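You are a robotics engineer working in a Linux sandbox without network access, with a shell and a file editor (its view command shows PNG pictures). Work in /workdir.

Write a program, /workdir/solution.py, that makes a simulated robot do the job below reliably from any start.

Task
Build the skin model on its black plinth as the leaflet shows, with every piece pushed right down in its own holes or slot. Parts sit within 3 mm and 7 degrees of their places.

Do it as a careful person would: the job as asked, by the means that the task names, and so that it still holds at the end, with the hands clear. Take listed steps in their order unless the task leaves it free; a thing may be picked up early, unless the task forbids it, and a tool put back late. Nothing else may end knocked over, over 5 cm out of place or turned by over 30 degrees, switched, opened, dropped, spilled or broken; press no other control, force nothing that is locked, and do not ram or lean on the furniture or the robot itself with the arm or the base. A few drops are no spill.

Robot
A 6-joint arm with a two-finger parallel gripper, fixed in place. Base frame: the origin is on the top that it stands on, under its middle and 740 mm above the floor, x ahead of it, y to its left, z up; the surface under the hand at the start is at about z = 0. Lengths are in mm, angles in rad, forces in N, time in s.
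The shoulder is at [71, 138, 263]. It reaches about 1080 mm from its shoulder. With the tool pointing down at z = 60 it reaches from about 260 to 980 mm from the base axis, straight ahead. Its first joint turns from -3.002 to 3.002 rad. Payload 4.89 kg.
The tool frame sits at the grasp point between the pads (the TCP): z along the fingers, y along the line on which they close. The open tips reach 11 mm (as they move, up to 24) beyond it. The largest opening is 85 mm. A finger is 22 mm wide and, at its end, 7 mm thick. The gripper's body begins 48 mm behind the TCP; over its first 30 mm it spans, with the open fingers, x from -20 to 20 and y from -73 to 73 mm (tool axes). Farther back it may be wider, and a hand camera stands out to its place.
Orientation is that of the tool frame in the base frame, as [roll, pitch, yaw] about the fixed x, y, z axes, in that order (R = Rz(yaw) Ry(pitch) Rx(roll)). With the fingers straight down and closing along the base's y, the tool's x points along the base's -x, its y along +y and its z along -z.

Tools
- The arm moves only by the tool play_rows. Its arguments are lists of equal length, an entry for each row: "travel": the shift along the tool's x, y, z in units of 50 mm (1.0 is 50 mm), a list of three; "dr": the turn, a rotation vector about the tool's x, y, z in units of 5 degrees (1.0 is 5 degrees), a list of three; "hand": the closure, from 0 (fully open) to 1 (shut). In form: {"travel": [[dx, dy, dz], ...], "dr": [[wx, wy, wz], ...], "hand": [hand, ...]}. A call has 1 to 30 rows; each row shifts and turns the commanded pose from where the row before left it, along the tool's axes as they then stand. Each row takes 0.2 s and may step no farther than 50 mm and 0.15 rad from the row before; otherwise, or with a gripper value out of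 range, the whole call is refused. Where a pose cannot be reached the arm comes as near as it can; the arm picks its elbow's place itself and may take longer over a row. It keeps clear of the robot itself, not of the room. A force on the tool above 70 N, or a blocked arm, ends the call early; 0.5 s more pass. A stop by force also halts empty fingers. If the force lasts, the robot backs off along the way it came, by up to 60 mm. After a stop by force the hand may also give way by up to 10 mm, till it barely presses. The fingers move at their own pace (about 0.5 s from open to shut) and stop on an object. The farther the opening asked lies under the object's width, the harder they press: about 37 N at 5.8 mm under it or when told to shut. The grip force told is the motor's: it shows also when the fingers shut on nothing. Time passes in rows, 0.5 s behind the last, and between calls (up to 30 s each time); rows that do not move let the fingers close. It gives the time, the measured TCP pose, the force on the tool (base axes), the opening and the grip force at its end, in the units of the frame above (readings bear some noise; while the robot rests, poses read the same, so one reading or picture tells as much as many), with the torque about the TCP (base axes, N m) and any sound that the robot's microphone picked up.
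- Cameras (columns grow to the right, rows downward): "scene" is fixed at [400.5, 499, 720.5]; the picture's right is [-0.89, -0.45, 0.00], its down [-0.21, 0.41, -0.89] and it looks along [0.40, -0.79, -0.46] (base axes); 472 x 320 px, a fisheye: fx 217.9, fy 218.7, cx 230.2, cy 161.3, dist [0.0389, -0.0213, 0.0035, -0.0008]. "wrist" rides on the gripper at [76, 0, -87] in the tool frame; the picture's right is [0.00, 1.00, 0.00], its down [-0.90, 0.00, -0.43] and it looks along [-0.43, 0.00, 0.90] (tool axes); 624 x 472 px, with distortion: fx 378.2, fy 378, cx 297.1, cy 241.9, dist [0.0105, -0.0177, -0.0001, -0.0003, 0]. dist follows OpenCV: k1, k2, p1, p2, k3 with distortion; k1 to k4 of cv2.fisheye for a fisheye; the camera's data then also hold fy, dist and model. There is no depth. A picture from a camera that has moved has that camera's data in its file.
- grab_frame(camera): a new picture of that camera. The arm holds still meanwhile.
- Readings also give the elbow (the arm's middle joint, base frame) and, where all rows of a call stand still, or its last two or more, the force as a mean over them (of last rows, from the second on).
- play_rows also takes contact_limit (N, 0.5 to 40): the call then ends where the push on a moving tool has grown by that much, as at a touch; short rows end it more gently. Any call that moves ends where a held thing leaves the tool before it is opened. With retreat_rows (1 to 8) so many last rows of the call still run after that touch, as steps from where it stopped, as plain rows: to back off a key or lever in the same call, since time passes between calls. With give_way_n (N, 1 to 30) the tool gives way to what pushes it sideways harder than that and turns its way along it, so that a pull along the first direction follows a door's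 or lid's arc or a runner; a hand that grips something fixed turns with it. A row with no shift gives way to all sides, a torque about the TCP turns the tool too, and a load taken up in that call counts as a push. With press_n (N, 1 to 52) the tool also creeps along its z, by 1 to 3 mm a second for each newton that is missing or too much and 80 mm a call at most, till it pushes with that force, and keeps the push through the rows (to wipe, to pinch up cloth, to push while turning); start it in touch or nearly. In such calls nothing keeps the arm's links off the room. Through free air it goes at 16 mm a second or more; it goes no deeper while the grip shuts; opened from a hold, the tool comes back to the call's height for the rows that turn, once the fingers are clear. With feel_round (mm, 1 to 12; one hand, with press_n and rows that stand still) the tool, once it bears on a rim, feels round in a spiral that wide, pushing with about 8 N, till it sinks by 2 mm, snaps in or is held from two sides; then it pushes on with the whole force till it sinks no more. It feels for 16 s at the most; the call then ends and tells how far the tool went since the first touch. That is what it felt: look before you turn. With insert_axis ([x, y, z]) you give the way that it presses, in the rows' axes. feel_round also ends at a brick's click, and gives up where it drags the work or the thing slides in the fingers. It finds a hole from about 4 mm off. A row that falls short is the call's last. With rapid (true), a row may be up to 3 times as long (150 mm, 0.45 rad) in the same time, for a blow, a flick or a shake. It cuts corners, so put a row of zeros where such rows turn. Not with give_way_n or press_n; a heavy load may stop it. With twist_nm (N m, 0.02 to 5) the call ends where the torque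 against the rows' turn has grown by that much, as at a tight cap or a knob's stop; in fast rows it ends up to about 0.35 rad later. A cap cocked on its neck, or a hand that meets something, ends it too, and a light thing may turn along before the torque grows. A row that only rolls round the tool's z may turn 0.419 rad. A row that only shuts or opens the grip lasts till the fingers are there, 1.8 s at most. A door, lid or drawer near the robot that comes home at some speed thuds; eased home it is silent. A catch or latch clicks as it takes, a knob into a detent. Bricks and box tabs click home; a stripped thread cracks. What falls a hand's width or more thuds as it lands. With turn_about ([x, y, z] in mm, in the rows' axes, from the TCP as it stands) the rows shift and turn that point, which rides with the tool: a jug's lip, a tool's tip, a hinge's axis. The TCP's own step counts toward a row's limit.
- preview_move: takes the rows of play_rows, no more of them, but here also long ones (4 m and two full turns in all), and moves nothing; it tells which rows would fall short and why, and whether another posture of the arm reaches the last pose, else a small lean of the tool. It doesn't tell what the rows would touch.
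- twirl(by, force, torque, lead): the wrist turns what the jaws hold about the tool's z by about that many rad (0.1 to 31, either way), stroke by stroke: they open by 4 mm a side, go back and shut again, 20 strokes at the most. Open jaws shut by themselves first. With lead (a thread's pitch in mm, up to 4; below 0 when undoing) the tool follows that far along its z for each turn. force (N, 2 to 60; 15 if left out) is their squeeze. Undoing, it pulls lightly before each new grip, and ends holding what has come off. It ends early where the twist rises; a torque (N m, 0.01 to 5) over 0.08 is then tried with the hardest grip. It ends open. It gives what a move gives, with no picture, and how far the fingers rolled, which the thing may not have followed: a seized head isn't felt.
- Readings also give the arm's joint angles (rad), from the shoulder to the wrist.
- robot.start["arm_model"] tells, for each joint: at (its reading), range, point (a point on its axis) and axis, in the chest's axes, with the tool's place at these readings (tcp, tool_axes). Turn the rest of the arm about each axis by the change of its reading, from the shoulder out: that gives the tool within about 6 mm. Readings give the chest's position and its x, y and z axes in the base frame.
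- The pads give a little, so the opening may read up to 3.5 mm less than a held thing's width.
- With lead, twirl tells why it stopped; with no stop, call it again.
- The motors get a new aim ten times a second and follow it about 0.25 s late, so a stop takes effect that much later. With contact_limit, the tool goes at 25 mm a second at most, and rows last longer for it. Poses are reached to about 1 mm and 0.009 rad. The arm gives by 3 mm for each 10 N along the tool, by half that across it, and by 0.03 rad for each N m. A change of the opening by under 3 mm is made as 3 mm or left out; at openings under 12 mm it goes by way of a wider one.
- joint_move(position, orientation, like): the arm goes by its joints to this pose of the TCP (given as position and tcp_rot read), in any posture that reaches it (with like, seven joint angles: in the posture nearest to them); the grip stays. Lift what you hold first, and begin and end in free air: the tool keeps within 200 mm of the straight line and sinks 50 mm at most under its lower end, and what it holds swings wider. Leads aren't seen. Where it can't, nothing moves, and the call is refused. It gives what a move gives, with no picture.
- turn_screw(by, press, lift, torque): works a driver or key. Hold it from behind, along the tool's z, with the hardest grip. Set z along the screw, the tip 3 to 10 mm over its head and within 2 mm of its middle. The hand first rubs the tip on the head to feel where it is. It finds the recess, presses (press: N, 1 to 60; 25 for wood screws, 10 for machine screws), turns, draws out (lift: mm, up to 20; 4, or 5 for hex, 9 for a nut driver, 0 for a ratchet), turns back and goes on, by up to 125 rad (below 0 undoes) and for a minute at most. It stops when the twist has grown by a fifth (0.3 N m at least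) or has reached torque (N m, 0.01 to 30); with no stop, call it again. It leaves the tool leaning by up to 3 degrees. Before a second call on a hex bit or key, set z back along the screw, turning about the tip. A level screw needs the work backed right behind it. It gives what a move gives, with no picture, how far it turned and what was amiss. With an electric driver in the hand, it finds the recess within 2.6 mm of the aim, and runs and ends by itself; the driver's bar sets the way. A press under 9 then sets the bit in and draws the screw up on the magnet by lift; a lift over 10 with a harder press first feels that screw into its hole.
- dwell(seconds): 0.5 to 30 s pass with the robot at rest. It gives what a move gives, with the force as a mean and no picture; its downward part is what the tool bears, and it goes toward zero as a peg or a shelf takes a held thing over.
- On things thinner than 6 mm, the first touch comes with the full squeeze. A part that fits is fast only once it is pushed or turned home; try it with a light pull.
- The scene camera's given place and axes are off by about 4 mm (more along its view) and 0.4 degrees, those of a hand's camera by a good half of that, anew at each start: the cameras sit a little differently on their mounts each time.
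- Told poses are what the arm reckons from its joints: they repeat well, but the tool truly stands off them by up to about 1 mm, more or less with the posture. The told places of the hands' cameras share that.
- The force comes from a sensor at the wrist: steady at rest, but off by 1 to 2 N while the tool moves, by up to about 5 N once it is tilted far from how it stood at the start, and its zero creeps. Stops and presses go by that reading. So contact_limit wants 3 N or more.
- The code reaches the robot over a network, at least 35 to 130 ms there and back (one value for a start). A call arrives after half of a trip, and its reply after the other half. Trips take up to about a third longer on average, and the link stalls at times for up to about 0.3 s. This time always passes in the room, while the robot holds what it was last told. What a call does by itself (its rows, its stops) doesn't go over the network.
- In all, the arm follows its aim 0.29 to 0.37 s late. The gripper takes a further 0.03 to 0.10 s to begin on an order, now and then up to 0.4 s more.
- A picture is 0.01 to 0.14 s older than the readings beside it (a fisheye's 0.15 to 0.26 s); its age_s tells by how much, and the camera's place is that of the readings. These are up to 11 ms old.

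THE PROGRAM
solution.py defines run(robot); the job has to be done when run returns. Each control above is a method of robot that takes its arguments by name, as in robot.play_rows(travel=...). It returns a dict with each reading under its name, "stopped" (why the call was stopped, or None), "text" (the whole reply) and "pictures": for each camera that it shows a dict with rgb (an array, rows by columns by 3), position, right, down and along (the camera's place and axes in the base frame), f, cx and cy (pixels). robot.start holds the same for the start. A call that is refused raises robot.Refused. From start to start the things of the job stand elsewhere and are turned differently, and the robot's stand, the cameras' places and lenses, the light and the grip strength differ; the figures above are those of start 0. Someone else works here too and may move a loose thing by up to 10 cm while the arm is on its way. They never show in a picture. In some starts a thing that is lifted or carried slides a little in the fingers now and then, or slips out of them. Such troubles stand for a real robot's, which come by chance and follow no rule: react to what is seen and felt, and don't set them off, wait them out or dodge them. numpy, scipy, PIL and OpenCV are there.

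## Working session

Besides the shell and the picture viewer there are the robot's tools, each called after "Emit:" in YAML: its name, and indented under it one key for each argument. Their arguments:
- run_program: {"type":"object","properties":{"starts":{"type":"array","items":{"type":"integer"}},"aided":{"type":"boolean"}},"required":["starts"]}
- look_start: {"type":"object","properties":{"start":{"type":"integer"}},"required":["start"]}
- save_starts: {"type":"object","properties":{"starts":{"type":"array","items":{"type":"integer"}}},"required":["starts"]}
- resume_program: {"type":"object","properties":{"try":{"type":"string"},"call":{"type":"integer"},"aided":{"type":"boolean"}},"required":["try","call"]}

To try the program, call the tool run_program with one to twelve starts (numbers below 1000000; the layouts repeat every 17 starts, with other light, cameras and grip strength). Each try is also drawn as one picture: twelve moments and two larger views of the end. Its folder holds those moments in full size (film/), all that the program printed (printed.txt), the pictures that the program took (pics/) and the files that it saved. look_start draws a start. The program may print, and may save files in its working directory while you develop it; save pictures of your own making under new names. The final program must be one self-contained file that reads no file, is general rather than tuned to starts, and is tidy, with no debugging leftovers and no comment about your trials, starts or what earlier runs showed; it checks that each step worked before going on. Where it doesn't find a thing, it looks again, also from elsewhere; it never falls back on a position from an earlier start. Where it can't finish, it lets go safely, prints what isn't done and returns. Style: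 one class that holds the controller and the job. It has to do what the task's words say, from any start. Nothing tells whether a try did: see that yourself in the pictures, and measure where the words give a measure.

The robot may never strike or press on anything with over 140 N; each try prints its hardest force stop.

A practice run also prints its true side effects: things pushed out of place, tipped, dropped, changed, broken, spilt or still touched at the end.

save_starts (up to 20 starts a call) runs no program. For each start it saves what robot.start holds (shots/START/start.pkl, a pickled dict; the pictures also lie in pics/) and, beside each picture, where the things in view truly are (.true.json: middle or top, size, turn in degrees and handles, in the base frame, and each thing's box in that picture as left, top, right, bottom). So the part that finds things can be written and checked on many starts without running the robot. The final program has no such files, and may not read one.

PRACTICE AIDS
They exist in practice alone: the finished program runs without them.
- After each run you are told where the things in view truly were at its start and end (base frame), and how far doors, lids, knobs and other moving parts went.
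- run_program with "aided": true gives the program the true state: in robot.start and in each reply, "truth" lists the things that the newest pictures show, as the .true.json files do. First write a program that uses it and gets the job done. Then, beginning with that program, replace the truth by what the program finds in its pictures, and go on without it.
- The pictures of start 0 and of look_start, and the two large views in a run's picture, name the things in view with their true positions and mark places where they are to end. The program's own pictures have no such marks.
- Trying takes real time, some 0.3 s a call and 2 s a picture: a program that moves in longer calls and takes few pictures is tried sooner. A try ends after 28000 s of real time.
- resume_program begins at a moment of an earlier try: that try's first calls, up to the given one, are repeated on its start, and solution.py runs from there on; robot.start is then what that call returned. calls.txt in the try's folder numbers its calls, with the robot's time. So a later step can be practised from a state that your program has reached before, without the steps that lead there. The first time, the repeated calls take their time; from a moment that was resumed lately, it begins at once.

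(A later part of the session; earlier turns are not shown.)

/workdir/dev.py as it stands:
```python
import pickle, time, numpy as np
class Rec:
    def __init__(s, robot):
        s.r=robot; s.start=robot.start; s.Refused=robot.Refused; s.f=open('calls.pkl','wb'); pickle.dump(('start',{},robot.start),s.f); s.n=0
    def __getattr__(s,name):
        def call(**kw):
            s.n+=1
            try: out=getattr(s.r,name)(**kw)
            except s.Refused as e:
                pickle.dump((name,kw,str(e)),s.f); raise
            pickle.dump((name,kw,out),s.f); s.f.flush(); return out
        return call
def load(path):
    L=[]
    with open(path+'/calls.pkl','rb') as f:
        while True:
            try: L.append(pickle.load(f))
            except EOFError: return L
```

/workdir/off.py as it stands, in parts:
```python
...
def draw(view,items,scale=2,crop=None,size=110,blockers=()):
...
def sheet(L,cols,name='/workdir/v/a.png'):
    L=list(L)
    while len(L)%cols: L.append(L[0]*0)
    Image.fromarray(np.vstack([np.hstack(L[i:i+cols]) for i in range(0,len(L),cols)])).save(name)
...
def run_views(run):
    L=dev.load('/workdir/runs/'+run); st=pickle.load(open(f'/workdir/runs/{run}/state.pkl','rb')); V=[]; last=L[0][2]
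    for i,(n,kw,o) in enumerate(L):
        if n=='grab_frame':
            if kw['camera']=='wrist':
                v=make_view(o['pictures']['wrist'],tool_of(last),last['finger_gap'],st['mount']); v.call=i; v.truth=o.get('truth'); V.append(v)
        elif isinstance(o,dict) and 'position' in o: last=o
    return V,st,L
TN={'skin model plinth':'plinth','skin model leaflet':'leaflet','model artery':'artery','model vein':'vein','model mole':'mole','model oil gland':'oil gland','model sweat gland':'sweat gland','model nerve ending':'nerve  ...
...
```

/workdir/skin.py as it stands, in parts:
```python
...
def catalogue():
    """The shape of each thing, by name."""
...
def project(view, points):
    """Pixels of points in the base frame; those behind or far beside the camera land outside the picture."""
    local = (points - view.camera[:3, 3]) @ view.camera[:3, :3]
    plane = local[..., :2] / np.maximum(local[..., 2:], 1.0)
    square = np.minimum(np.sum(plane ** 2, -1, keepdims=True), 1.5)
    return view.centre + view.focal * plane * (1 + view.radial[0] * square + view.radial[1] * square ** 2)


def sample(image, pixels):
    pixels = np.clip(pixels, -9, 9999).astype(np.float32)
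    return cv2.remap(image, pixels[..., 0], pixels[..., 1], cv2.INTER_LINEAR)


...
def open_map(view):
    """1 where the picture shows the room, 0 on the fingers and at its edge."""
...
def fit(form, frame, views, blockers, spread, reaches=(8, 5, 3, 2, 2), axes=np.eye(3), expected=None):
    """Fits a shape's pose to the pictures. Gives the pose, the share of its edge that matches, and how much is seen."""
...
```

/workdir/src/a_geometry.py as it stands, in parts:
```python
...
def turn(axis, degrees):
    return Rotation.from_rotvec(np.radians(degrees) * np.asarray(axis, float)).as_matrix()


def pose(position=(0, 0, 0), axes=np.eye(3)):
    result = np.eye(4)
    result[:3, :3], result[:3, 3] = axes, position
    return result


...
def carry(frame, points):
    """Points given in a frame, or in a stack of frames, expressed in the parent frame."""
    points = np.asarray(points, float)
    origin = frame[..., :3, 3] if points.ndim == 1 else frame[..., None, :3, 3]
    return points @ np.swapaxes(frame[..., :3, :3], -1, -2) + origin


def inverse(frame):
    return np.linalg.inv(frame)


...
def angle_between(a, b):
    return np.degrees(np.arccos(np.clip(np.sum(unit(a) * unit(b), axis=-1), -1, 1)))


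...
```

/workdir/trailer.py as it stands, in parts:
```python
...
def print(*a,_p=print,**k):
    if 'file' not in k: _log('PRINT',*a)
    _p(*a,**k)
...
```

```bash
cd /workdir && grep -v "settle" runs/012_start0/dev.txt | cut -c1-220 | sed -n 50,90p; cat > t14.py <<'E'
from off import *
import sys
run,name=sys.argv[1],sys.argv[2]; lo,hi=int(sys.argv[3]),int(sys.argv[4])
L=dev.load('runs/'+run); prev=None
for i,(n,kw,o) in enumerate(L):
    if not lo<=i<=hi or not isinstance(o,dict): continue
    if n=='play_rows': print(i,len(kw['travel']),{k:v for k,v in kw.items() if k not in('travel','dr','hand','insert_axis')},o['time_s'],o['position'],o['contact_force'],o['finger_gap'],(o['stopped'] or '')[:50],[l for l in o['text'].split('\n') if 'sound' in l])
    if n=='grab_frame': print(i,[(t['name'],t['centre'],t['yaw'],t['tilt']) for t in o['truth'] if any(k in t['name'] for k in name.split(','))])
E
python3 t14.py 012_start0 epidermis\ layer 116 140; python3 t14.py 012_start5 'dermis layer,nerve' 240 300 | cut -c1-260
```

```text
[99] lower left 51.6 F [-0.4  0.1 -2.8] 
[100]    rows {'press_n': 12, 'feel_round': 4} z 85.7 F [-2.1, 3.6, 6.5] gap 56.0 | None | 
[102]    rows {'contact_limit': 5.0} z 85.7 F [-2.2, 3.3, -1.4] gap 56.0 | stopped in row 1: the force on the tool changed by as much as was asked; the commanded pose now lies on the row's line, as far along as the tool 
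[102] lower left 1.2 F [-2.2  3.3 -1.4] 
[103]    rows {'press_n': 15} z 85.6 F [-2.6, 5.6, 13.3] gap 56.0 | None | 
[106] release dermis layer d[-3.2  -5.7  -0.72] r[ 0.1  -0.39  0.3 ] (3s)
[110] confirm dermis layer True v32 [599.9  72.1  67.5] yaw -47.4 tilt 0.0 d[-0.35  0.65  1.04] r[-0.13  0.27  0.09] m[0.9  0.89] n[186 179] 
[110] confirm plinth True v32 [610.8  31.2  48.6] yaw -46.7 tilt 0.1 d[-3.48 -3.48 -0.05] r[-0.    0.    1.12] m[0.15 0.15 0.98 0.95 0.98] n[181 250 128 125 213] 
[110] is_seated dermis layer True v32 mid [ 0.3 -0.8  0.4] tilt 0.0 t=245.4 real 276 
[114] confirm epidermis layer True v34 [ 416.5 -296.2   11. ] yaw 44.8 tilt 0.0 d[-0.13  0.07  0.42] r[ 0.01  0.01 -0.03] m[0.84 0.83 0.76 0.86] n[173 172 119 141] 
[117] confirm epidermis layer True v35 [ 416.5 -296.3   10.9] yaw 44.8 tilt 0.0 d[-0.03 -0.12 -0.1 ] r[-0.  0.  0.] m[0.75 0.79 0.89 0.86] n[206 119 173 172] 
[120] lower left -0.3 F [-0.3 -0.2 -0.7] 
[121] grasp epidermis layer gap 56.0 lean 0 cost 1.7 tool [ 0.2  0.  29.4] yaw 180.0 tilt 180.0 (9s)
[123]    rows {} z 168.1 F [-0.6, -0.3, -0.9] gap 0.0 | stopped in row 18: the held thing left the tool; the commanded pose is now the measured one | 
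[123] PRINT Trying again: the epidermis layer slipped out of the fingers.
[130] search epidermis layer True [522.6  60.8  37. ] yaw -39.0 tilt 0.0 best 0.97 
[134] confirm epidermis layer True v40 [522.7  60.9  36.8] yaw -39.0 tilt 0.0 d[ 0.03  0.15 -0.19] r[-0.    0.    0.02] m[0.92 0.89 0.95 0.95] n[161 172 150 144] 
[134] PRINT Trying again: the epidermis layer cannot be grasped where it lies.
[138] confirm epidermis layer True v42 [522.8  60.9  36.8] yaw -39.0 tilt 0.0 d[-0.02  0.07  0.  ] r[-0.    0.   -0.03] m[0.85 0.88 0.87 0.91] n[172 173 172 161] 
[138] PRINT Trying again: the epidermis layer cannot be grasped where it lies.
[142] confirm epidermis layer True v44 [522.7  60.9  36.8] yaw -39.0 tilt 0.0 d[-0.01 -0.1  -0.01] r[-0.    0.    0.02] m[0.92 0.84 0.88 0.9  0.91] n[173 156 173 172 161] 
[142] PRINT Trying again: the epidermis layer cannot be grasped where it lies.
[146] confirm epidermis layer True v46 [522.6  60.8  36.7] yaw -39.0 tilt 0.0 d[-0.02 -0.1  -0.06] r[-0.    0.   -0.01] m[0.92 0.92 0.9  0.92 0.85] n[156 173 173 173 156] 
[146] PRINT Trying again: the epidermis layer cannot be grasped where it lies.
[150] confirm epidermis layer True v48 [522.7  60.9  36.8] yaw -39.0 tilt 0.0 d[0.01 0.08 0.07] r[ 0.    0.   -0.02] m[0.89 0.94 0.88 0.9  0.84] n[173 155 173 173 156] 
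[150] PRINT Trying again: the epidermis layer cannot be grasped where it lies.
[154] confirm epidermis layer True v50 [522.7  60.9  36.9] yaw -39.0 tilt 0.0 d[-0.04  0.03  0.09] r[-0.  0.  0.] m[0.94 0.9  0.88 0.9  0.85] n[155 173 173 173 156] 
[154] PRINT Trying again: the epidermis layer cannot be grasped where it lies.
[158] confirm epidermis layer True v52 [522.6  60.9  36.9] yaw -39.0 tilt 0.0 d[-0.02 -0.03 -0.02] r[-0. -0.  0.] m[0.88 0.93 0.89 0.91 0.85] n[173 156 173 173 156] 
[158] PRINT Trying again: the epidermis layer cannot be grasped where it lies.
[158] PRINT Not done: epidermis layer
[162] confirm leaflet True v54 [435.  249.9 132.3] yaw 38.1 tilt 0.3 d[-0.13  0.26 -0.31] r[0.04 0.04 0.04] m[0.8  0.69 0.7  0.73] n[122  89  64 120] 
[174] confirm leaflet True v56 [392.1 213.9 132.1] yaw 38.2 tilt 0.1 d[ 1.49  0.48 -0.21] r[ 0.03 -0.02  0.11] m[0.81 0.74] n[ 64 115] 
[174] END real 377 cpu 35 {'play_rows': 292, 'grab_frame': 42} robot 360.6 07:24:32
116 15 {} 259.9 [416.9, -296.8, 78.9] [-0.3, 1.1, -0.7] 72.8  []
117 [('epidermis layer', [418.0, -297.0, 11.0], 45.0, 0)]
118 3 {} 261.4 [417.0, -297.1, 62.9] [-0.7, 0.3, -0.5] 72.8  []
119 2 {} 262.6 [416.5, -296.3, 64.0] [-0.4, -0.2, -0.6] 72.8  []
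120 8 {'contact_limit': 5.0} 264.9 [416.6, -296.2, 33.1] [-0.3, -0.2, -0.7] 72.8  []
121 2 {} 266.8 [416.7, -296.4, 33.0] [-0.7, 0.3, -0.5] 56.0  []
122 2 {} 268.0 [416.6, -296.4, 45.6] [-0.5, 0.3, -1.7] 56.0  []
123 19 {} 272.2 [573.6, 101.5, 168.1] [-0.6, -0.3, -0.9] 0.0 stopped in row 18: the held thing left the tool; t []
124 2 {} 273.7 [573.8, 101.3, 168.0] [-0.9, 0.2, -0.4] 84.8  []
125 4 {} 275.2 [562.9, 113.9, 302.0] [-0.3, 0.1, -0.8] 84.8  []
126 [('epidermis layer', [522.0, 60.0, 37.0], -39.0, 0)]
127 14 {} 279.0 [586.4, -56.4, 253.9] [-0.9, 0.1, -1.6] 84.8  []
128 [('epidermis layer', [522.0, 60.0, 37.0], -39.0, 0)]
129 8 {} 282.4 [642.8, 176.8, 283.5] [-0.1, -0.4, -0.5] 84.8  []
130 [('epidermis layer', [522.0, 60.0, 37.0], -39.0, 0)]
131 6 {} 285.1 [539.9, 18.8, 182.0] [-0.2, 0.8, -0.2] 84.8  []
132 [('epidermis layer', [522.0, 60.0, 37.0], -39.0, 0)]
133 14 {} 288.9 [535.0, 92.0, 185.0] [-0.5, 0.1, -0.8] 84.8  []
134 [('epidermis layer', [522.0, 60.0, 37.0], -39.0, 0)]
135 2 {} 291.0 [534.9, 91.9, 184.9] [0.1, 0.2, -0.7] 84.8  []
136 [('epidermis layer', [522.0, 60.0, 37.0], -39.0, 0)]
137 14 {} 294.9 [514.1, -37.3, 151.2] [-1.2, 0.1, -1.6] 84.8  []
138 [('epidermis layer', [522.0, 60.0, 37.0], -39.0, 0)]
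139 6 {} 297.7 [513.8, -37.1, 151.2] [-0.6, 0.5, -1.5] 84.8  []
140 [('epidermis layer', [522.0, 60.0, 37.0], -39.0, 0)]
240 2 {} 449.9 [434.8, -59.6, 51.3] [0.7, -0.2, 1.5] 16.5  []
241 3 {} 451.3 [434.5, -59.4, 70.8] [0.1, -0.2, 0.0] 16.5  []
242 26 {} 457.2 [397.6, -472.7, 142.1] [-0.1, -0.2, 1.0] 16.5  []
243 [('dermis layer', [448.0, -452.0, 68.0], -170.0, 0), ('epidermis layer', [487.0, -445.0, 95.0], -170.0, 0), ('model nerve ending', [398.0, -473.0, 116.0], -50.0, 0)]
244 2 {} 458.5 [396.4, -473.2, 133.8] [0.4, -0.6, 0.6] 16.5  []
245 2 {} 459.6 [396.5, -473.3, 134.8] [0.2, -0.3, 0.6] 16.5  []
246 2 {} 460.7 [397.0, -472.8, 134.6] [0.3, -0.5, 0.6] 16.5  []
247 5 {'contact_limit': 5.0} 461.9 [397.0, -472.8, 132.8] [-0.1, -0.9, 1.1] 16.5 stopped in row 3: the force on the tool changed by []
248 5 {'press_n': 12, 'feel_round': 4} 465.6 [396.6, -473.5, 121.7] [-0.5, -0.3, 1.2] 16.5 stopped in row 5: it sank and bears again, or is h []
249 2 {} 466.7 [396.7, -473.7, 121.7] [0.2, -0.7, 0.6] 16.5  []
250 2 {'contact_limit': 5.0} 467.8 [396.7, -473.7, 121.7] [0.3, -0.7, 0.7] 16.5 stopped in row 2: the force on the tool changed by []
251 3 {} 469.1 [396.6, -473.7, 143.4] [0.5, -0.6, -0.4] 16.5  []
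252 [('dermis layer', [448.0, -452.0, 68.0], -170.0, 0), ('epidermis layer', [487.0, -445.0, 95.0], -170.0, 0), ('model nerve ending', [399.0, -473.0, 118.0], -50.0, 4)]
253 2 {} 470.4 [397.1, -473.0, 134.3] [-0.1, 0.3, 0.5] 16.5  []
254 5 {'contact_limit': 5.0} 471.6 [396.3, -473.4, 131.4] [-0.2, -0.4, 0.0] 16.5 stopped in row 3: the force on the tool changed by []
255 5 {'press_n': 12, 'feel_round': 4} 480.5 [398.1, -470.7, 120.9] [0.1, -0.5, 0.3] 16.5 stopped in row 5: it sank and bears again, or is h []
256 2 {} 481.6 [398.1, -470.7, 120.9] [0.4, -0.7, 0.5] 16.5  []
257 2 {'contact_limit': 5.0} 482.6 [398.0, -470.7, 120.9] [0.3, -0.7, 0.5] 16.5 stopped in row 2: the force on the tool changed by []
258 3 {} 483.9 [398.1, -470.6, 143.6] [0.4, -0.8, 0.4] 16.5  []
259 [('dermis layer', [448.0, -451.0, 68.0], -171.0, 0), ('epidermis layer', [488.0, -444.0, 95.0], -171.0, 0), ('model nerve ending', [400.0, -470.0, 118.0], -49.0, 1)]
260 2 {} 485.4 [397.2, -471.3, 135.7] [0.7, -0.8, 0.5] 16.5  []
261 2 {} 486.4 [396.8, -470.5, 135.9] [0.6, -0.7, 0.9] 16.5  []
262 5 {'contact_limit': 5.0} 488.2 [395.9, -470.7, 121.1] [0.8, -0.9, 1.7] 16.5 stopped in row 5: the force on the tool changed by []
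263 5 {'press_n': 12, 'feel_round': 4} 495.2 [398.2, -470.4, 121.1] [0.5, -0.4, 0.7] 16.5 stopped in row 5: it sank and bears again, or is h []
264 2 {} 496.3 [398.0, -470.6, 121.2] [0.1, -0.6, 0.3] 16.5  []
265 2 {'contact_limit': 5.0} 497.4 [398.0, -470.7, 121.2] [0.3, -0.8, 0.4] 16.5 stopped in row 2: the force on the tool changed by []
266 3 {} 498.8 [397.8, -470.0, 144.2] [1.1, -0.6, -0.1] 16.5  []
267 [('dermis layer', [449.0, -450.0, 68.0], -171.0, 0), ('epidermis layer', [488.0, -444.0, 95.0], -171.0, 0), ('model nerve ending', [400.0, -470.0, 119.0], -50.0, 1)]
268 2 {} 500.0 [397.8, -470.3, 136.3] [0.3, -0.4, 0.8] 16.5  []
269 2 {} 501.1 [398.4, -471.2, 136.4] [0.5, -0.7, 0.7] 16.5  []
270 2 {} 502.2 [397.3, -470.8, 137.0] [0.9, -0.6, 0.4] 16.5  []
271 5 {'contact_limit': 5.0} 504.1 [397.7, -471.5, 120.9] [0.3, -0.6, 1.2] 16.5 stopped in row 5: the force on the tool changed by []
272 5 {'press_n': 15} 505.8 [397.7, -471.6, 120.9] [-1.6, 3.5, 15.6] 16.5  []
273 2 {} 506.9 [397.8, -471.6, 120.9] [0.9, -0.8, 1.7] 16.5  []
274 2 {} 508.2 [397.2, -470.7, 120.7] [0.5, -0.9, 1.2] 33.2  []
275 5 {} 509.9 [397.1, -470.8, 165.8] [0.7, 0.0, -0.1] 33.2  []
276 7 {} 512.2 [408.4, -456.6, 227.0] [-0.4, 0.4, 0.5] 33.2  []
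277 [('dermis layer', [449.0, -450.0, 68.0], -171.0, 0), ('epidermis layer', [488.0, -444.0, 95.0], -171.0, 0), ('model nerve ending', [400.0, -471.0, 96.0], -49.0, 0)]
278 12 {} 515.5 [329.9, -506.0, 200.0] [1.7, -1.8, -0.5] 33.2  []
279 [('dermis layer', [449.0, -450.0, 68.0], -171.0, 0), ('epidermis layer', [488.0, -444.0, 95.0], -171.0, 0), ('model nerve ending', [400.0, -471.0, 96.0], -49.0, 0)]
280 2 {} 517.0 [330.0, -505.9, 200.0] [1.4, -1.7, -0.8] 33.2  []
281 30 {} 523.7 [397.3, -471.4, 173.7] [0.1, -0.7, 0.3] 33.2  []
282 4 {} 525.2 [398.9, -470.3, 164.6] [0.2, -0.5, 1.1] 33.2  []
283 [('dermis layer', [449.0, -450.0, 68.0], -171.0, 0), ('epidermis layer', [488.0, -444.0, 95.0], -171.0, 0), ('model nerve ending', [400.0, -471.0, 96.0], -49.0, 0)]
284 3 {} 526.6 [398.8, -470.5, 149.5] [0.0, -0.5, 0.9] 33.2  []
285 2 {} 527.7 [398.7, -470.5, 149.6] [0.0, -0.8, 0.7] 33.2  []
286 2 {} 528.8 [399.3, -471.3, 149.9] [0.1, -0.2, 1.2] 33.2  []
287 2 {} 529.9 [400.2, -470.9, 149.7] [0.5, -0.6, 0.2] 33.2  []
288 8 {'contact_limit': 5.0} 532.2 [399.8, -470.6, 119.0] [0.7, 0.3, 1.4] 33.2  []
289 2 {} 533.5 [399.8, -470.6, 119.0] [0.4, -0.7, 1.7] 16.5  []
290 3 {} 534.9 [399.9, -470.3, 139.8] [0.5, -0.2, -0.1] 16.5  []
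291 30 {} 541.6 [398.4, -468.9, 142.8] [0.2, -0.3, 1.0] 16.5  []
292 [('dermis layer', [449.0, -450.0, 68.0], -171.0, 0), ('epidermis layer', [488.0, -444.0, 95.0], -171.0, 0), ('model nerve ending', [399.0, -469.0, 119.0], 130.0, 0)]
293 2 {} 542.9 [396.6, -470.6, 133.8] [0.4, -0.5, 0.7] 16.5  []
294 2 {} 544.0 [396.7, -470.4, 133.8] [0.7, -0.8, 0.9] 16.5  []
295 2 {} 545.1 [397.3, -471.4, 133.7] [0.6, -0.1, 0.7] 16.5  []
296 5 {'contact_limit': 5.0} 546.2 [397.3, -471.5, 130.6] [0.5, -0.6, 1.5] 16.5 stopped in row 3: the force on the tool changed by []
297 5 {'press_n': 12, 'feel_round': 4} 551.0 [396.2, -472.1, 119.4] [-0.5, 0.0, 1.4] 16.5 stopped in row 5: it sank and bears again, or is h []
298 2 {} 552.1 [396.2, -472.3, 119.4] [0.1, -0.7, 0.8] 16.5  []
299 2 {'contact_limit': 5.0} 553.3 [396.2, -472.4, 119.4] [0.5, -0.4, 0.9] 16.5 stopped in row 2: the force on the tool changed by []
300 3 {} 554.6 [396.2, -472.1, 142.6] [0.5, -1.0, 0.4] 16.5  []
```

View /workdir/runs/012_start0/film.png

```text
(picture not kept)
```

```bash
cd /workdir && cat > t15.py <<'E'
from off import *
import sys,glob,os
name=sys.argv[1]; tn={v:k for k,v in TN.items()}[name]
c=[]
for run in sorted(glob.glob('runs/01[12]_*')):
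    run=os.path.basename(run); V,st,L=run_views(run)
    for v in V:
        for t in v.truth or []:
            if t['name']==tn:
                p=np.array(t['centre']); d=np.linalg.norm(p-v.camera[:3,3]); u=project(v,p)
                if 30<u[0]<590 and 30<u[1]<440 and d<260: c.append((d,run,v,t))
c.sort(key=lambda x:x[0]); out=[]; seen={}
for d,run,v,t in c:
    k=(run,t['tilt']>45,d<140); seen[k]=seen.get(k,0)+1
    if seen[k]>2 or len(out)>=12: continue
    print(run,v.call,round(d),t['centre'],t['size'],t['tilt'],t['yaw'],round(angle_between(np.array(t['centre'])-v.camera[:3,3],-Z)))
    s=int(60*378/d)//2*2
    out.append(cv2.resize(draw(v,[],scale=4,crop=t['centre'],size=s).copy(),(330,330),interpolation=cv2.INTER_AREA))
sheet(out,4)
E
rm -f v/a.png; python3 t15.py 'nerve ending'
```

```text
012_start5 308 130 [399.0, -472.0, 120.0] [17.0, 17.0, 39.0] 5 131.0 29
012_start5 427 130 [400.0, -470.0, 121.0] [17.0, 17.0, 39.0] 3 130.0 30
012_start7 466 131 [484.0, -55.0, 116.0] [17.0, 17.0, 39.0] 4 73.0 25
012_start7 458 132 [484.0, -56.0, 114.0] [17.0, 17.0, 39.0] 3 74.0 25
012_start7 222 153 [810.0, 162.0, 26.0] [17.0, 17.0, 39.0] 0 -118.0 6
012_start5 124 153 [435.0, -59.0, 26.0] [17.0, 17.0, 39.0] 0 90.0 17
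012_start5 149 154 [435.0, -59.0, 26.0] [17.0, 17.0, 39.0] 0 90.0 14
012_start7 399 173 [488.0, -56.0, 96.0] [17.0, 17.0, 39.0] 0 135.0 25
```

View /workdir/v/a.png

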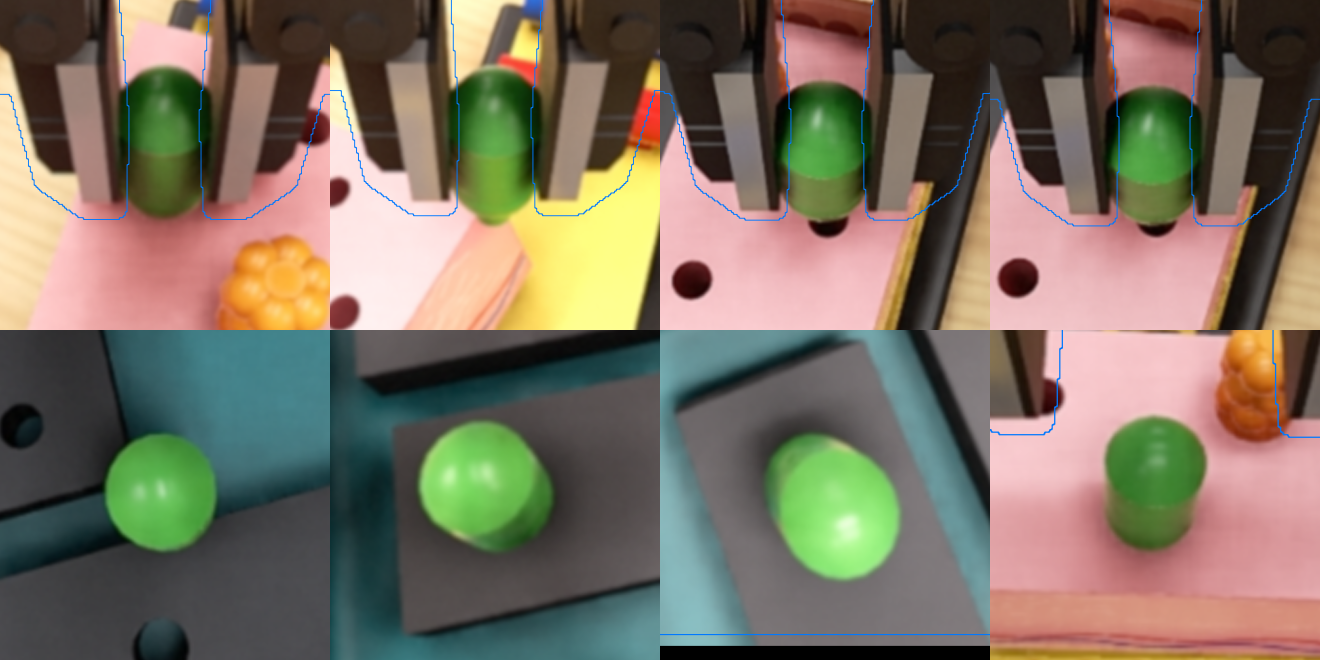

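```bash
cd /workdir && cat > t16.py <<'E'
from off import *
import sys,glob,os
# close views of a piece with the model fitted from the truth
name=sys.argv[1]; tn={v:k for k,v in TN.items()}.get(name,'model hair'); F=catalogue()[name]
c=[]
for run in sorted(glob.glob('runs/01[1-9]_*')):
    run=os.path.basename(run); V,st,L=run_views(run)
    for v in V:
        for t in v.truth or []:
            if t['name']==tn:
                p=np.array(t['centre']); d=np.linalg.norm(p-v.camera[:3,3]); u=project(v,p)
                if 30<u[0]<590 and 30<u[1]<440 and d<330 and sample(open_map(v),u[None,None].astype(np.float32))[0,0]>.5: c.append((d,run,v,t))
c.sort(key=lambda x:x[0]); out=[]; seen={}
for d,run,v,t in c:
    k=(run,t['tilt']//30,d<140,t['centre'][2]>60); seen[k]=seen.get(k,0)+1
    if seen[k]>1 or len(out)>=12: continue
    best=None
    for yaw in ([0] if t['tilt']<4 else range(0,360,20)):
        A=turn(Z,yaw)@turn(X,t['tilt']); T=pose(np.array(t['centre'])-A@F.middle,A)
        r=fit(F,T,[v],[],(.6,.6,.3,1,1,8 if t['tilt']>30 else 1),(3,2,2))
        if best is None or r.match>best.match: best=r
    print(run,v.call,round(d),t['centre'],t['size'],t['tilt'],round(best.match,2),np.round(carry(best.pose,F.middle)-t['centre'],1))
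    s=int(50*378/d)//2*2
    out.append(cv2.resize(draw(v,[(F,best.pose)],scale=4,crop=t['centre'],size=s).copy(),(330,330),interpolation=cv2.INTER_AREA))
sheet(out,4,sys.argv[2])
E
rm -f v/a.png v/b.png v/c.png; python3 t16.py 'mole' v/a.png;  python3 t16.py 'oil gland' v/b.png; python3 t16.py 'sweat gland' v/c.png
```

```text
012_start7 347 117 [547.0, -129.0, 109.0] [17.0, 17.0, 25.0] 76 0.58 [-0.4 -0.2  0.2]
012_start5 217 124 [488.0, -460.0, 103.0] [17.0, 17.0, 25.0] 0 1.0 [-0.1 -0.5 -0.3]
012_start7 228 135 [546.0, -127.0, 127.0] [17.0, 17.0, 25.0] 0 0.61 [-0.2  0.1  0.2]
012_start7 249 136 [549.0, -136.0, 127.0] [17.0, 17.0, 25.0] 59 0.84 [-0.9  0.2  0.1]
012_start2 468 139 [406.0, -310.0, 367.0] [17.0, 17.0, 25.0] 18 0.81 [-0.4  0.7  0.4]
012_start2 352 140 [561.0, -56.0, 124.0] [17.0, 17.0, 25.0] 1 0.47 [-0.4  0.1  0.3]
012_start7 502 158 [545.0, -128.0, 109.0] [17.0, 17.0, 25.0] 76 0.72 [-0.3  0.   0.1]
012_start5 176 173 [472.0, -219.0, 17.0] [17.0, 17.0, 25.0] 0 0.95 [-0.7 -0.2  0.1]
012_start7 222 176 [832.0, 109.0, 17.0] [17.0, 17.0, 25.0] 0 0.98 [-0.5  0.1  0.1]
012_start2 196 178 [499.0, 193.0, 17.0] [17.0, 17.0, 25.0] 0 1.0 [-0.4  0.3  0. ]
012_start5 196 211 [488.0, -460.0, 103.0] [17.0, 17.0, 25.0] 0 0.94 [-0.  -0.5 -0.1]
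012_start5 308 124 [416.0, -445.0, 117.0] [17.0, 17.0, 36.0] 1 0.37 [-0.1  0.2 -0.1]
012_start7 347 131 [519.0, -57.0, 120.0] [17.0, 17.0, 36.0] 1 0.26 [0.1 0.  0.1]
012_start5 243 141 [416.0, -445.0, 94.0] [17.0, 17.0, 36.0] 0 0.49 [-0.5 -0.2 -0.1]
012_start7 374 147 [519.0, -57.0, 94.0] [17.0, 17.0, 36.0] 0 0.69 [ 0.3  0.3 -0.2]
012_start5 210 170 [361.0, -91.0, 22.0] [17.0, 17.0, 36.0] 0 0.79 [-0.4 -0.2 -0.1]
012_start7 341 171 [783.0, 287.0, 22.0] [17.0, 17.0, 36.0] 0 0.79 [ 0.5 -0.1 -0.1]
012_start5 176 153 [518.0, -209.0, 23.0] [17.0, 17.0, 38.0] 0 0.63 [-0.2 -0.1  0. ]
012_start2 196 177 [460.0, 213.0, 23.0] [17.0, 17.0, 38.0] 0 0.78 [-0.4 -0.2 -0.2]
012_start7 361 189 [776.0, 77.0, 12.0] [17.0, 17.0, 38.0] 90 0.43 [-0.2 -0.3 -0. ]
```

View /workdir/v/a.png

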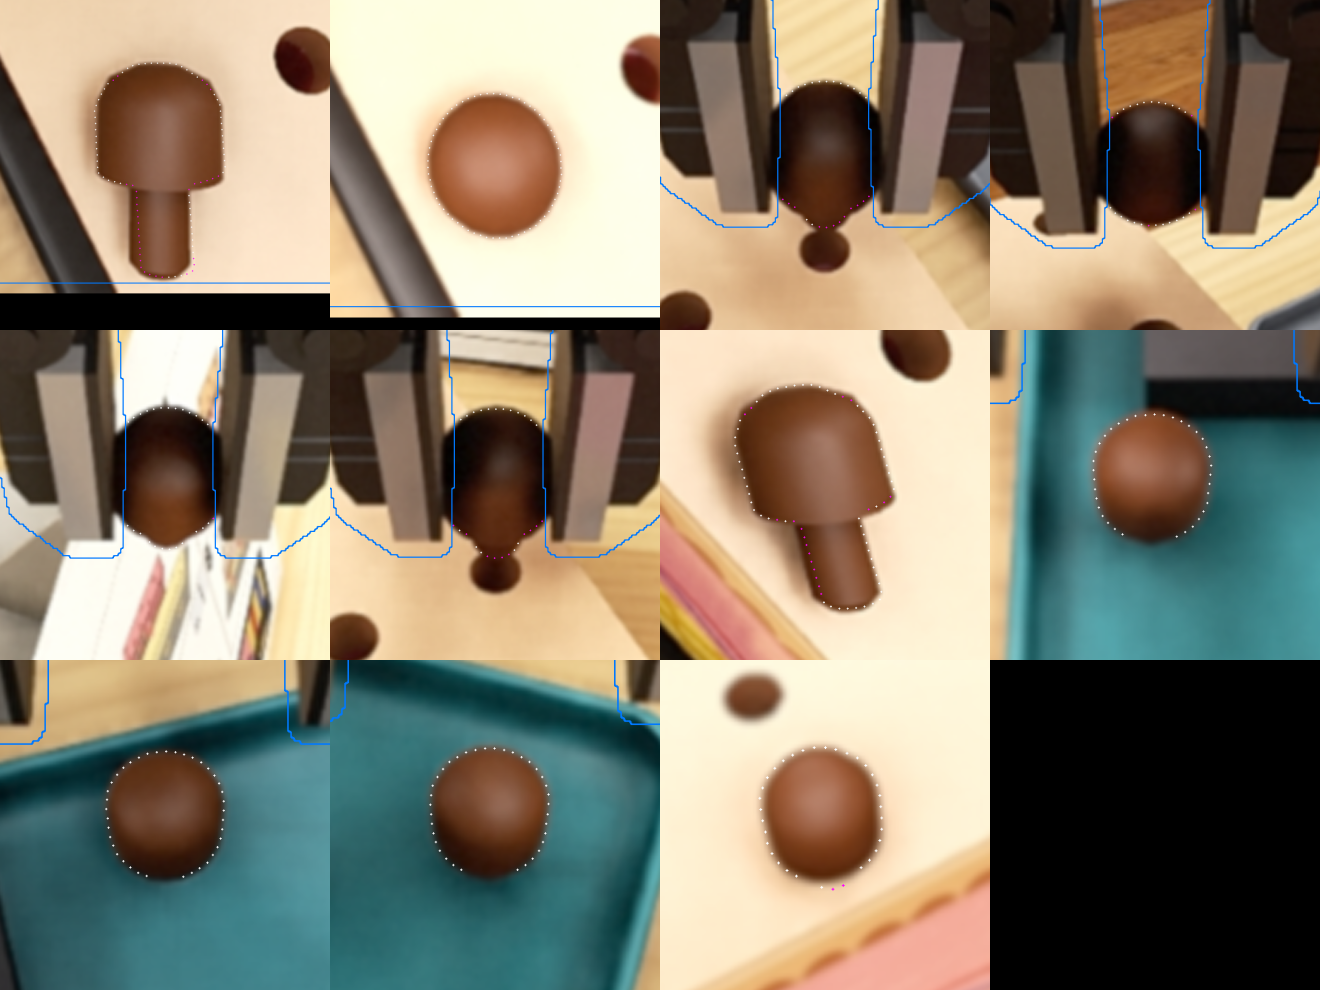

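View /workdir/v/b.png

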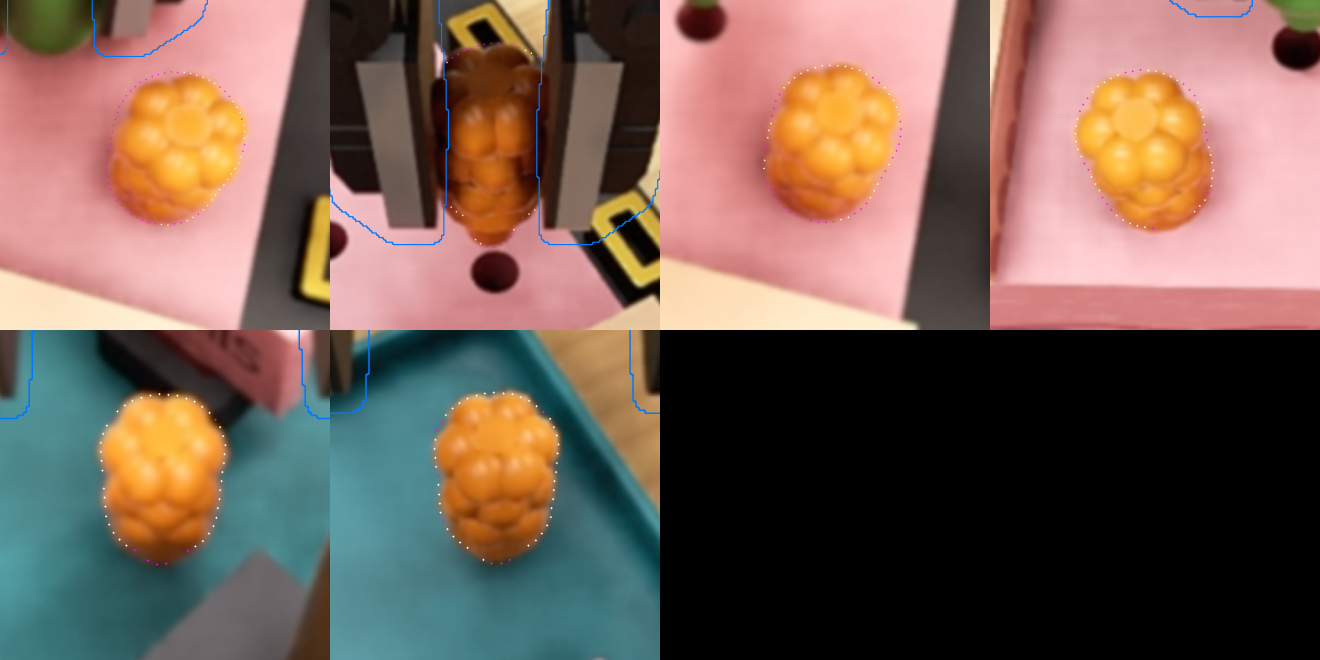

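View /workdir/v/c.png

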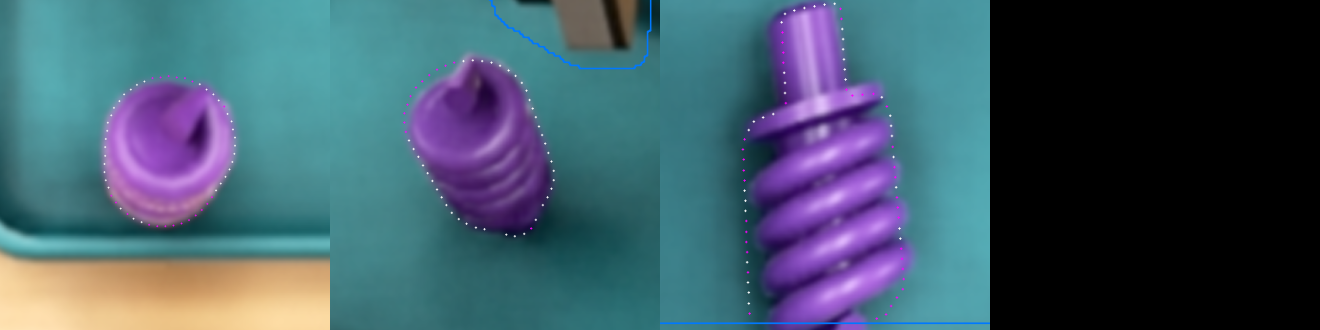

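```bash
cd /workdir && cat > t17.py <<'E'
from off import *
import sys
for run in sys.argv[1:]:
    V,st,L=run_views(run); out=[]
    for v in V:
        if v.gap>60 and v.gap<54: continue
        last=[o for n,kw,o in L[:v.call] if n=='play_rows'][-1]
        if last['gripper_force']<10: continue
        ts=[t for t in v.truth if np.linalg.norm(np.array(t['centre'])-v.tool[:3,3])<62 and 'plinth' not in t['name']]
        if not ts: continue
        t=min(ts,key=lambda t:np.linalg.norm(np.array(t['centre'])-v.tool[:3,3]))
        if sum(t['name'] in o for o in out)<3: out.append(f"{v.call} {t['name']} {np.round(carry(inverse(v.tool),np.array(t['centre'],float)),1)} tilt {t['tilt']} F {last['gripper_force']} lean {angle_between(v.tool[:3,2],-Z):.0f}")
    print(run); print('\n'.join(out))
E
python3 t17.py 012_start0 012_start2 012_start5 012_start7; python3 t14.py 012_start7 'artery' 168 190 | cut -c1-200
```

```text
012_start0
66 fat layer [-31.1   0.1  14.9] tilt 1 F 36.5 lean 20
96 dermis layer [-22.6   0.3  14.9] tilt 0 F 36.1 lean 10
012_start2
64 fat layer [38.  -0.2 30.8] tilt 0 F 43.1 lean 0
90 dermis layer [19.7  0.3 19.6] tilt 0 F 42.1 lean 0
127 epidermis layer [-1.5 -0.5 22. ] tilt 0 F 42.5 lean 0
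152 model artery [-0.1 -0.4 21.3] tilt 0 F 42.7 lean 10
177 model vein [-0.9 -0.  21.2] tilt 5 F 43.2 lean 1
204 model mole [-0.9  0.1 26.8] tilt 0 F 42.7 lean 0
212 model mole [-0.5  0.3 26.9] tilt 0 F 42.7 lean 1
219 model mole [-0.6  0.6 26.9] tilt 0 F 42.3 lean 1
012_start5
50 fat layer [38.5 -1.  30.8] tilt 0 F 38.9 lean 0
80 dermis layer [20.6  0.1 18.6] tilt 0 F 39.0 lean 0
107 epidermis layer [ 0.1  0.1 22.5] tilt 0 F 38.8 lean 0
132 model artery [-0.1  0.3 24.1] tilt 1 F 38.9 lean 0
157 model vein [-1.4 -0.5 20.7] tilt 0 F 39.0 lean 10
183 model mole [-0.7  0.1 25.7] tilt 0 F 38.6 lean 0
217 model oil gland [-0.8 -0.1 22.3] tilt 0 F 38.9 lean 0
243 model nerve ending [ 0.3  0.3 26.1] tilt 0 F 38.6 lean 0
252 model nerve ending [ 0.8  0.4 25.5] tilt 4 F 38.8 lean 4
259 model nerve ending [ 0.4  0.1 25.7] tilt 1 F 39.0 lean 3
012_start7
66 fat layer [38.9  0.3 44. ] tilt 0 F 34.1 lean 20
93 dermis layer [19.7  0.  18. ] tilt 0 F 33.7 lean 0
120 dermis layer [19.4  0.1 18.8] tilt 0 F 34.0 lean 0
122 dermis layer [19.5  0.  18.9] tilt 18 F 33.9 lean 18
150 epidermis layer [-0.7  0.3 22.3] tilt 0 F 33.9 lean 0
176 model artery [-0.3 -0.3 23.4] tilt 0 F 33.6 lean 0
204 model vein [-1.9 -0.4 23.1] tilt 0 F 33.8 lean 20
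228 model mole [-0.1  0.1 25.8] tilt 0 F 34.0 lean 1
235 model mole [-0.2  0.2 25.9] tilt 0 F 33.7 lean 1
242 model mole [ 0.5 -0.2 26.4] tilt 0 F 34.3 lean 1
347 model oil gland [ 0.1 -0.4 20.5] tilt 1 F 33.9 lean 1
374 model nerve ending [-1.  -0.6 24.5] tilt 1 F 34.0 lean 1
382 model nerve ending [-1.  -0.6 24.5] tilt 1 F 33.9 lean 1
408 model nerve ending [ 1.2  0.4 24.2] tilt 5 F 34.2 lean 0
168 3 {} 348.6 [736.5, 318.2, 67.0] [0.2, -0.5, 0.6] 69.5  []
169 2 {} 349.7 [736.7, 319.2, 67.0] [0.3, -0.6, 1.2] 69.5  []
170 2 {} 350.8 [736.1, 319.2, 67.8] [0.0, -0.2, 0.7] 69.5  []
171 8 {'contact_limit': 5.0} 353.1 [735.7, 319.2, 38.2] [-0.4, 0.0, 1.2] 69.5  []
172 2 {} 355.0 [735.7, 319.2, 38.5] [-0.3, -0.3, 0.7] 54.0  []
173 3 {} 356.4 [735.8, 319.5, 58.1] [0.5, -0.4, -0.6] 54.0  []
174 30 {} 363.1 [453.1, -3.5, 145.8] [0.1, -0.3, 0.9] 54.0  []
175 2 {} 364.2 [453.1, -3.5, 101.4] [0.2, 0.3, 0.6] 54.0  []
176 [('model artery', [453.0, -3.0, 78.0], 132.0, 0)]
177 3 {} 365.7 [454.3, -4.4, 98.6] [0.1, -0.7, 1.1] 54.0  []
178 2 {} 366.8 [454.9, -3.3, 98.3] [0.8, -1.0, 0.8] 54.0  []
179 5 {'contact_limit': 5.0} 368.4 [455.0, -3.4, 86.0] [0.2, -0.2, 1.7] 54.0 stopped in row 5: the force on the tool changed by []
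180 5 {'press_n': 12, 'feel_round': 4} 380.5 [451.0, -1.7, 76.4] [1.3, -1.0, 1.1] 54.0 stopped in row 5: it sank and bears again, or is h []
181 2 {} 381.6 [451.0, -1.6, 76.4] [0.8, -0.6, -1.2] 54.0  []
182 1 {'contact_limit': 5.0} 382.5 [451.0, -1.6, 76.5] [0.4, -0.4, 1.7] 54.0  []
183 5 {'press_n': 15} 384.2 [451.1, -1.6, 76.2] [-2.4, 0.0, 15.7] 54.0  []
184 2 {} 385.3 [451.1, -1.5, 76.8] [0.1, -0.3, 1.3] 54.0  []
185 2 {} 386.7 [451.2, -1.4, 77.5] [0.5, -0.4, 1.2] 69.8  []
186 5 {} 388.4 [451.3, -1.3, 122.9] [0.3, -0.5, 0.5] 69.8  []
187 11 {} 391.4 [469.0, -10.5, 171.0] [-0.2, 0.4, 0.6] 69.8  []
188 [('model artery', [454.0, -5.0, 51.0], 133.0, 0)]
189 21 {} 396.5 [471.3, 81.7, 140.9] [0.2, -1.5, 0.9] 69.8  []
190 [('model artery', [454.0, -5.0, 51.0], 133.0, 0)]
```

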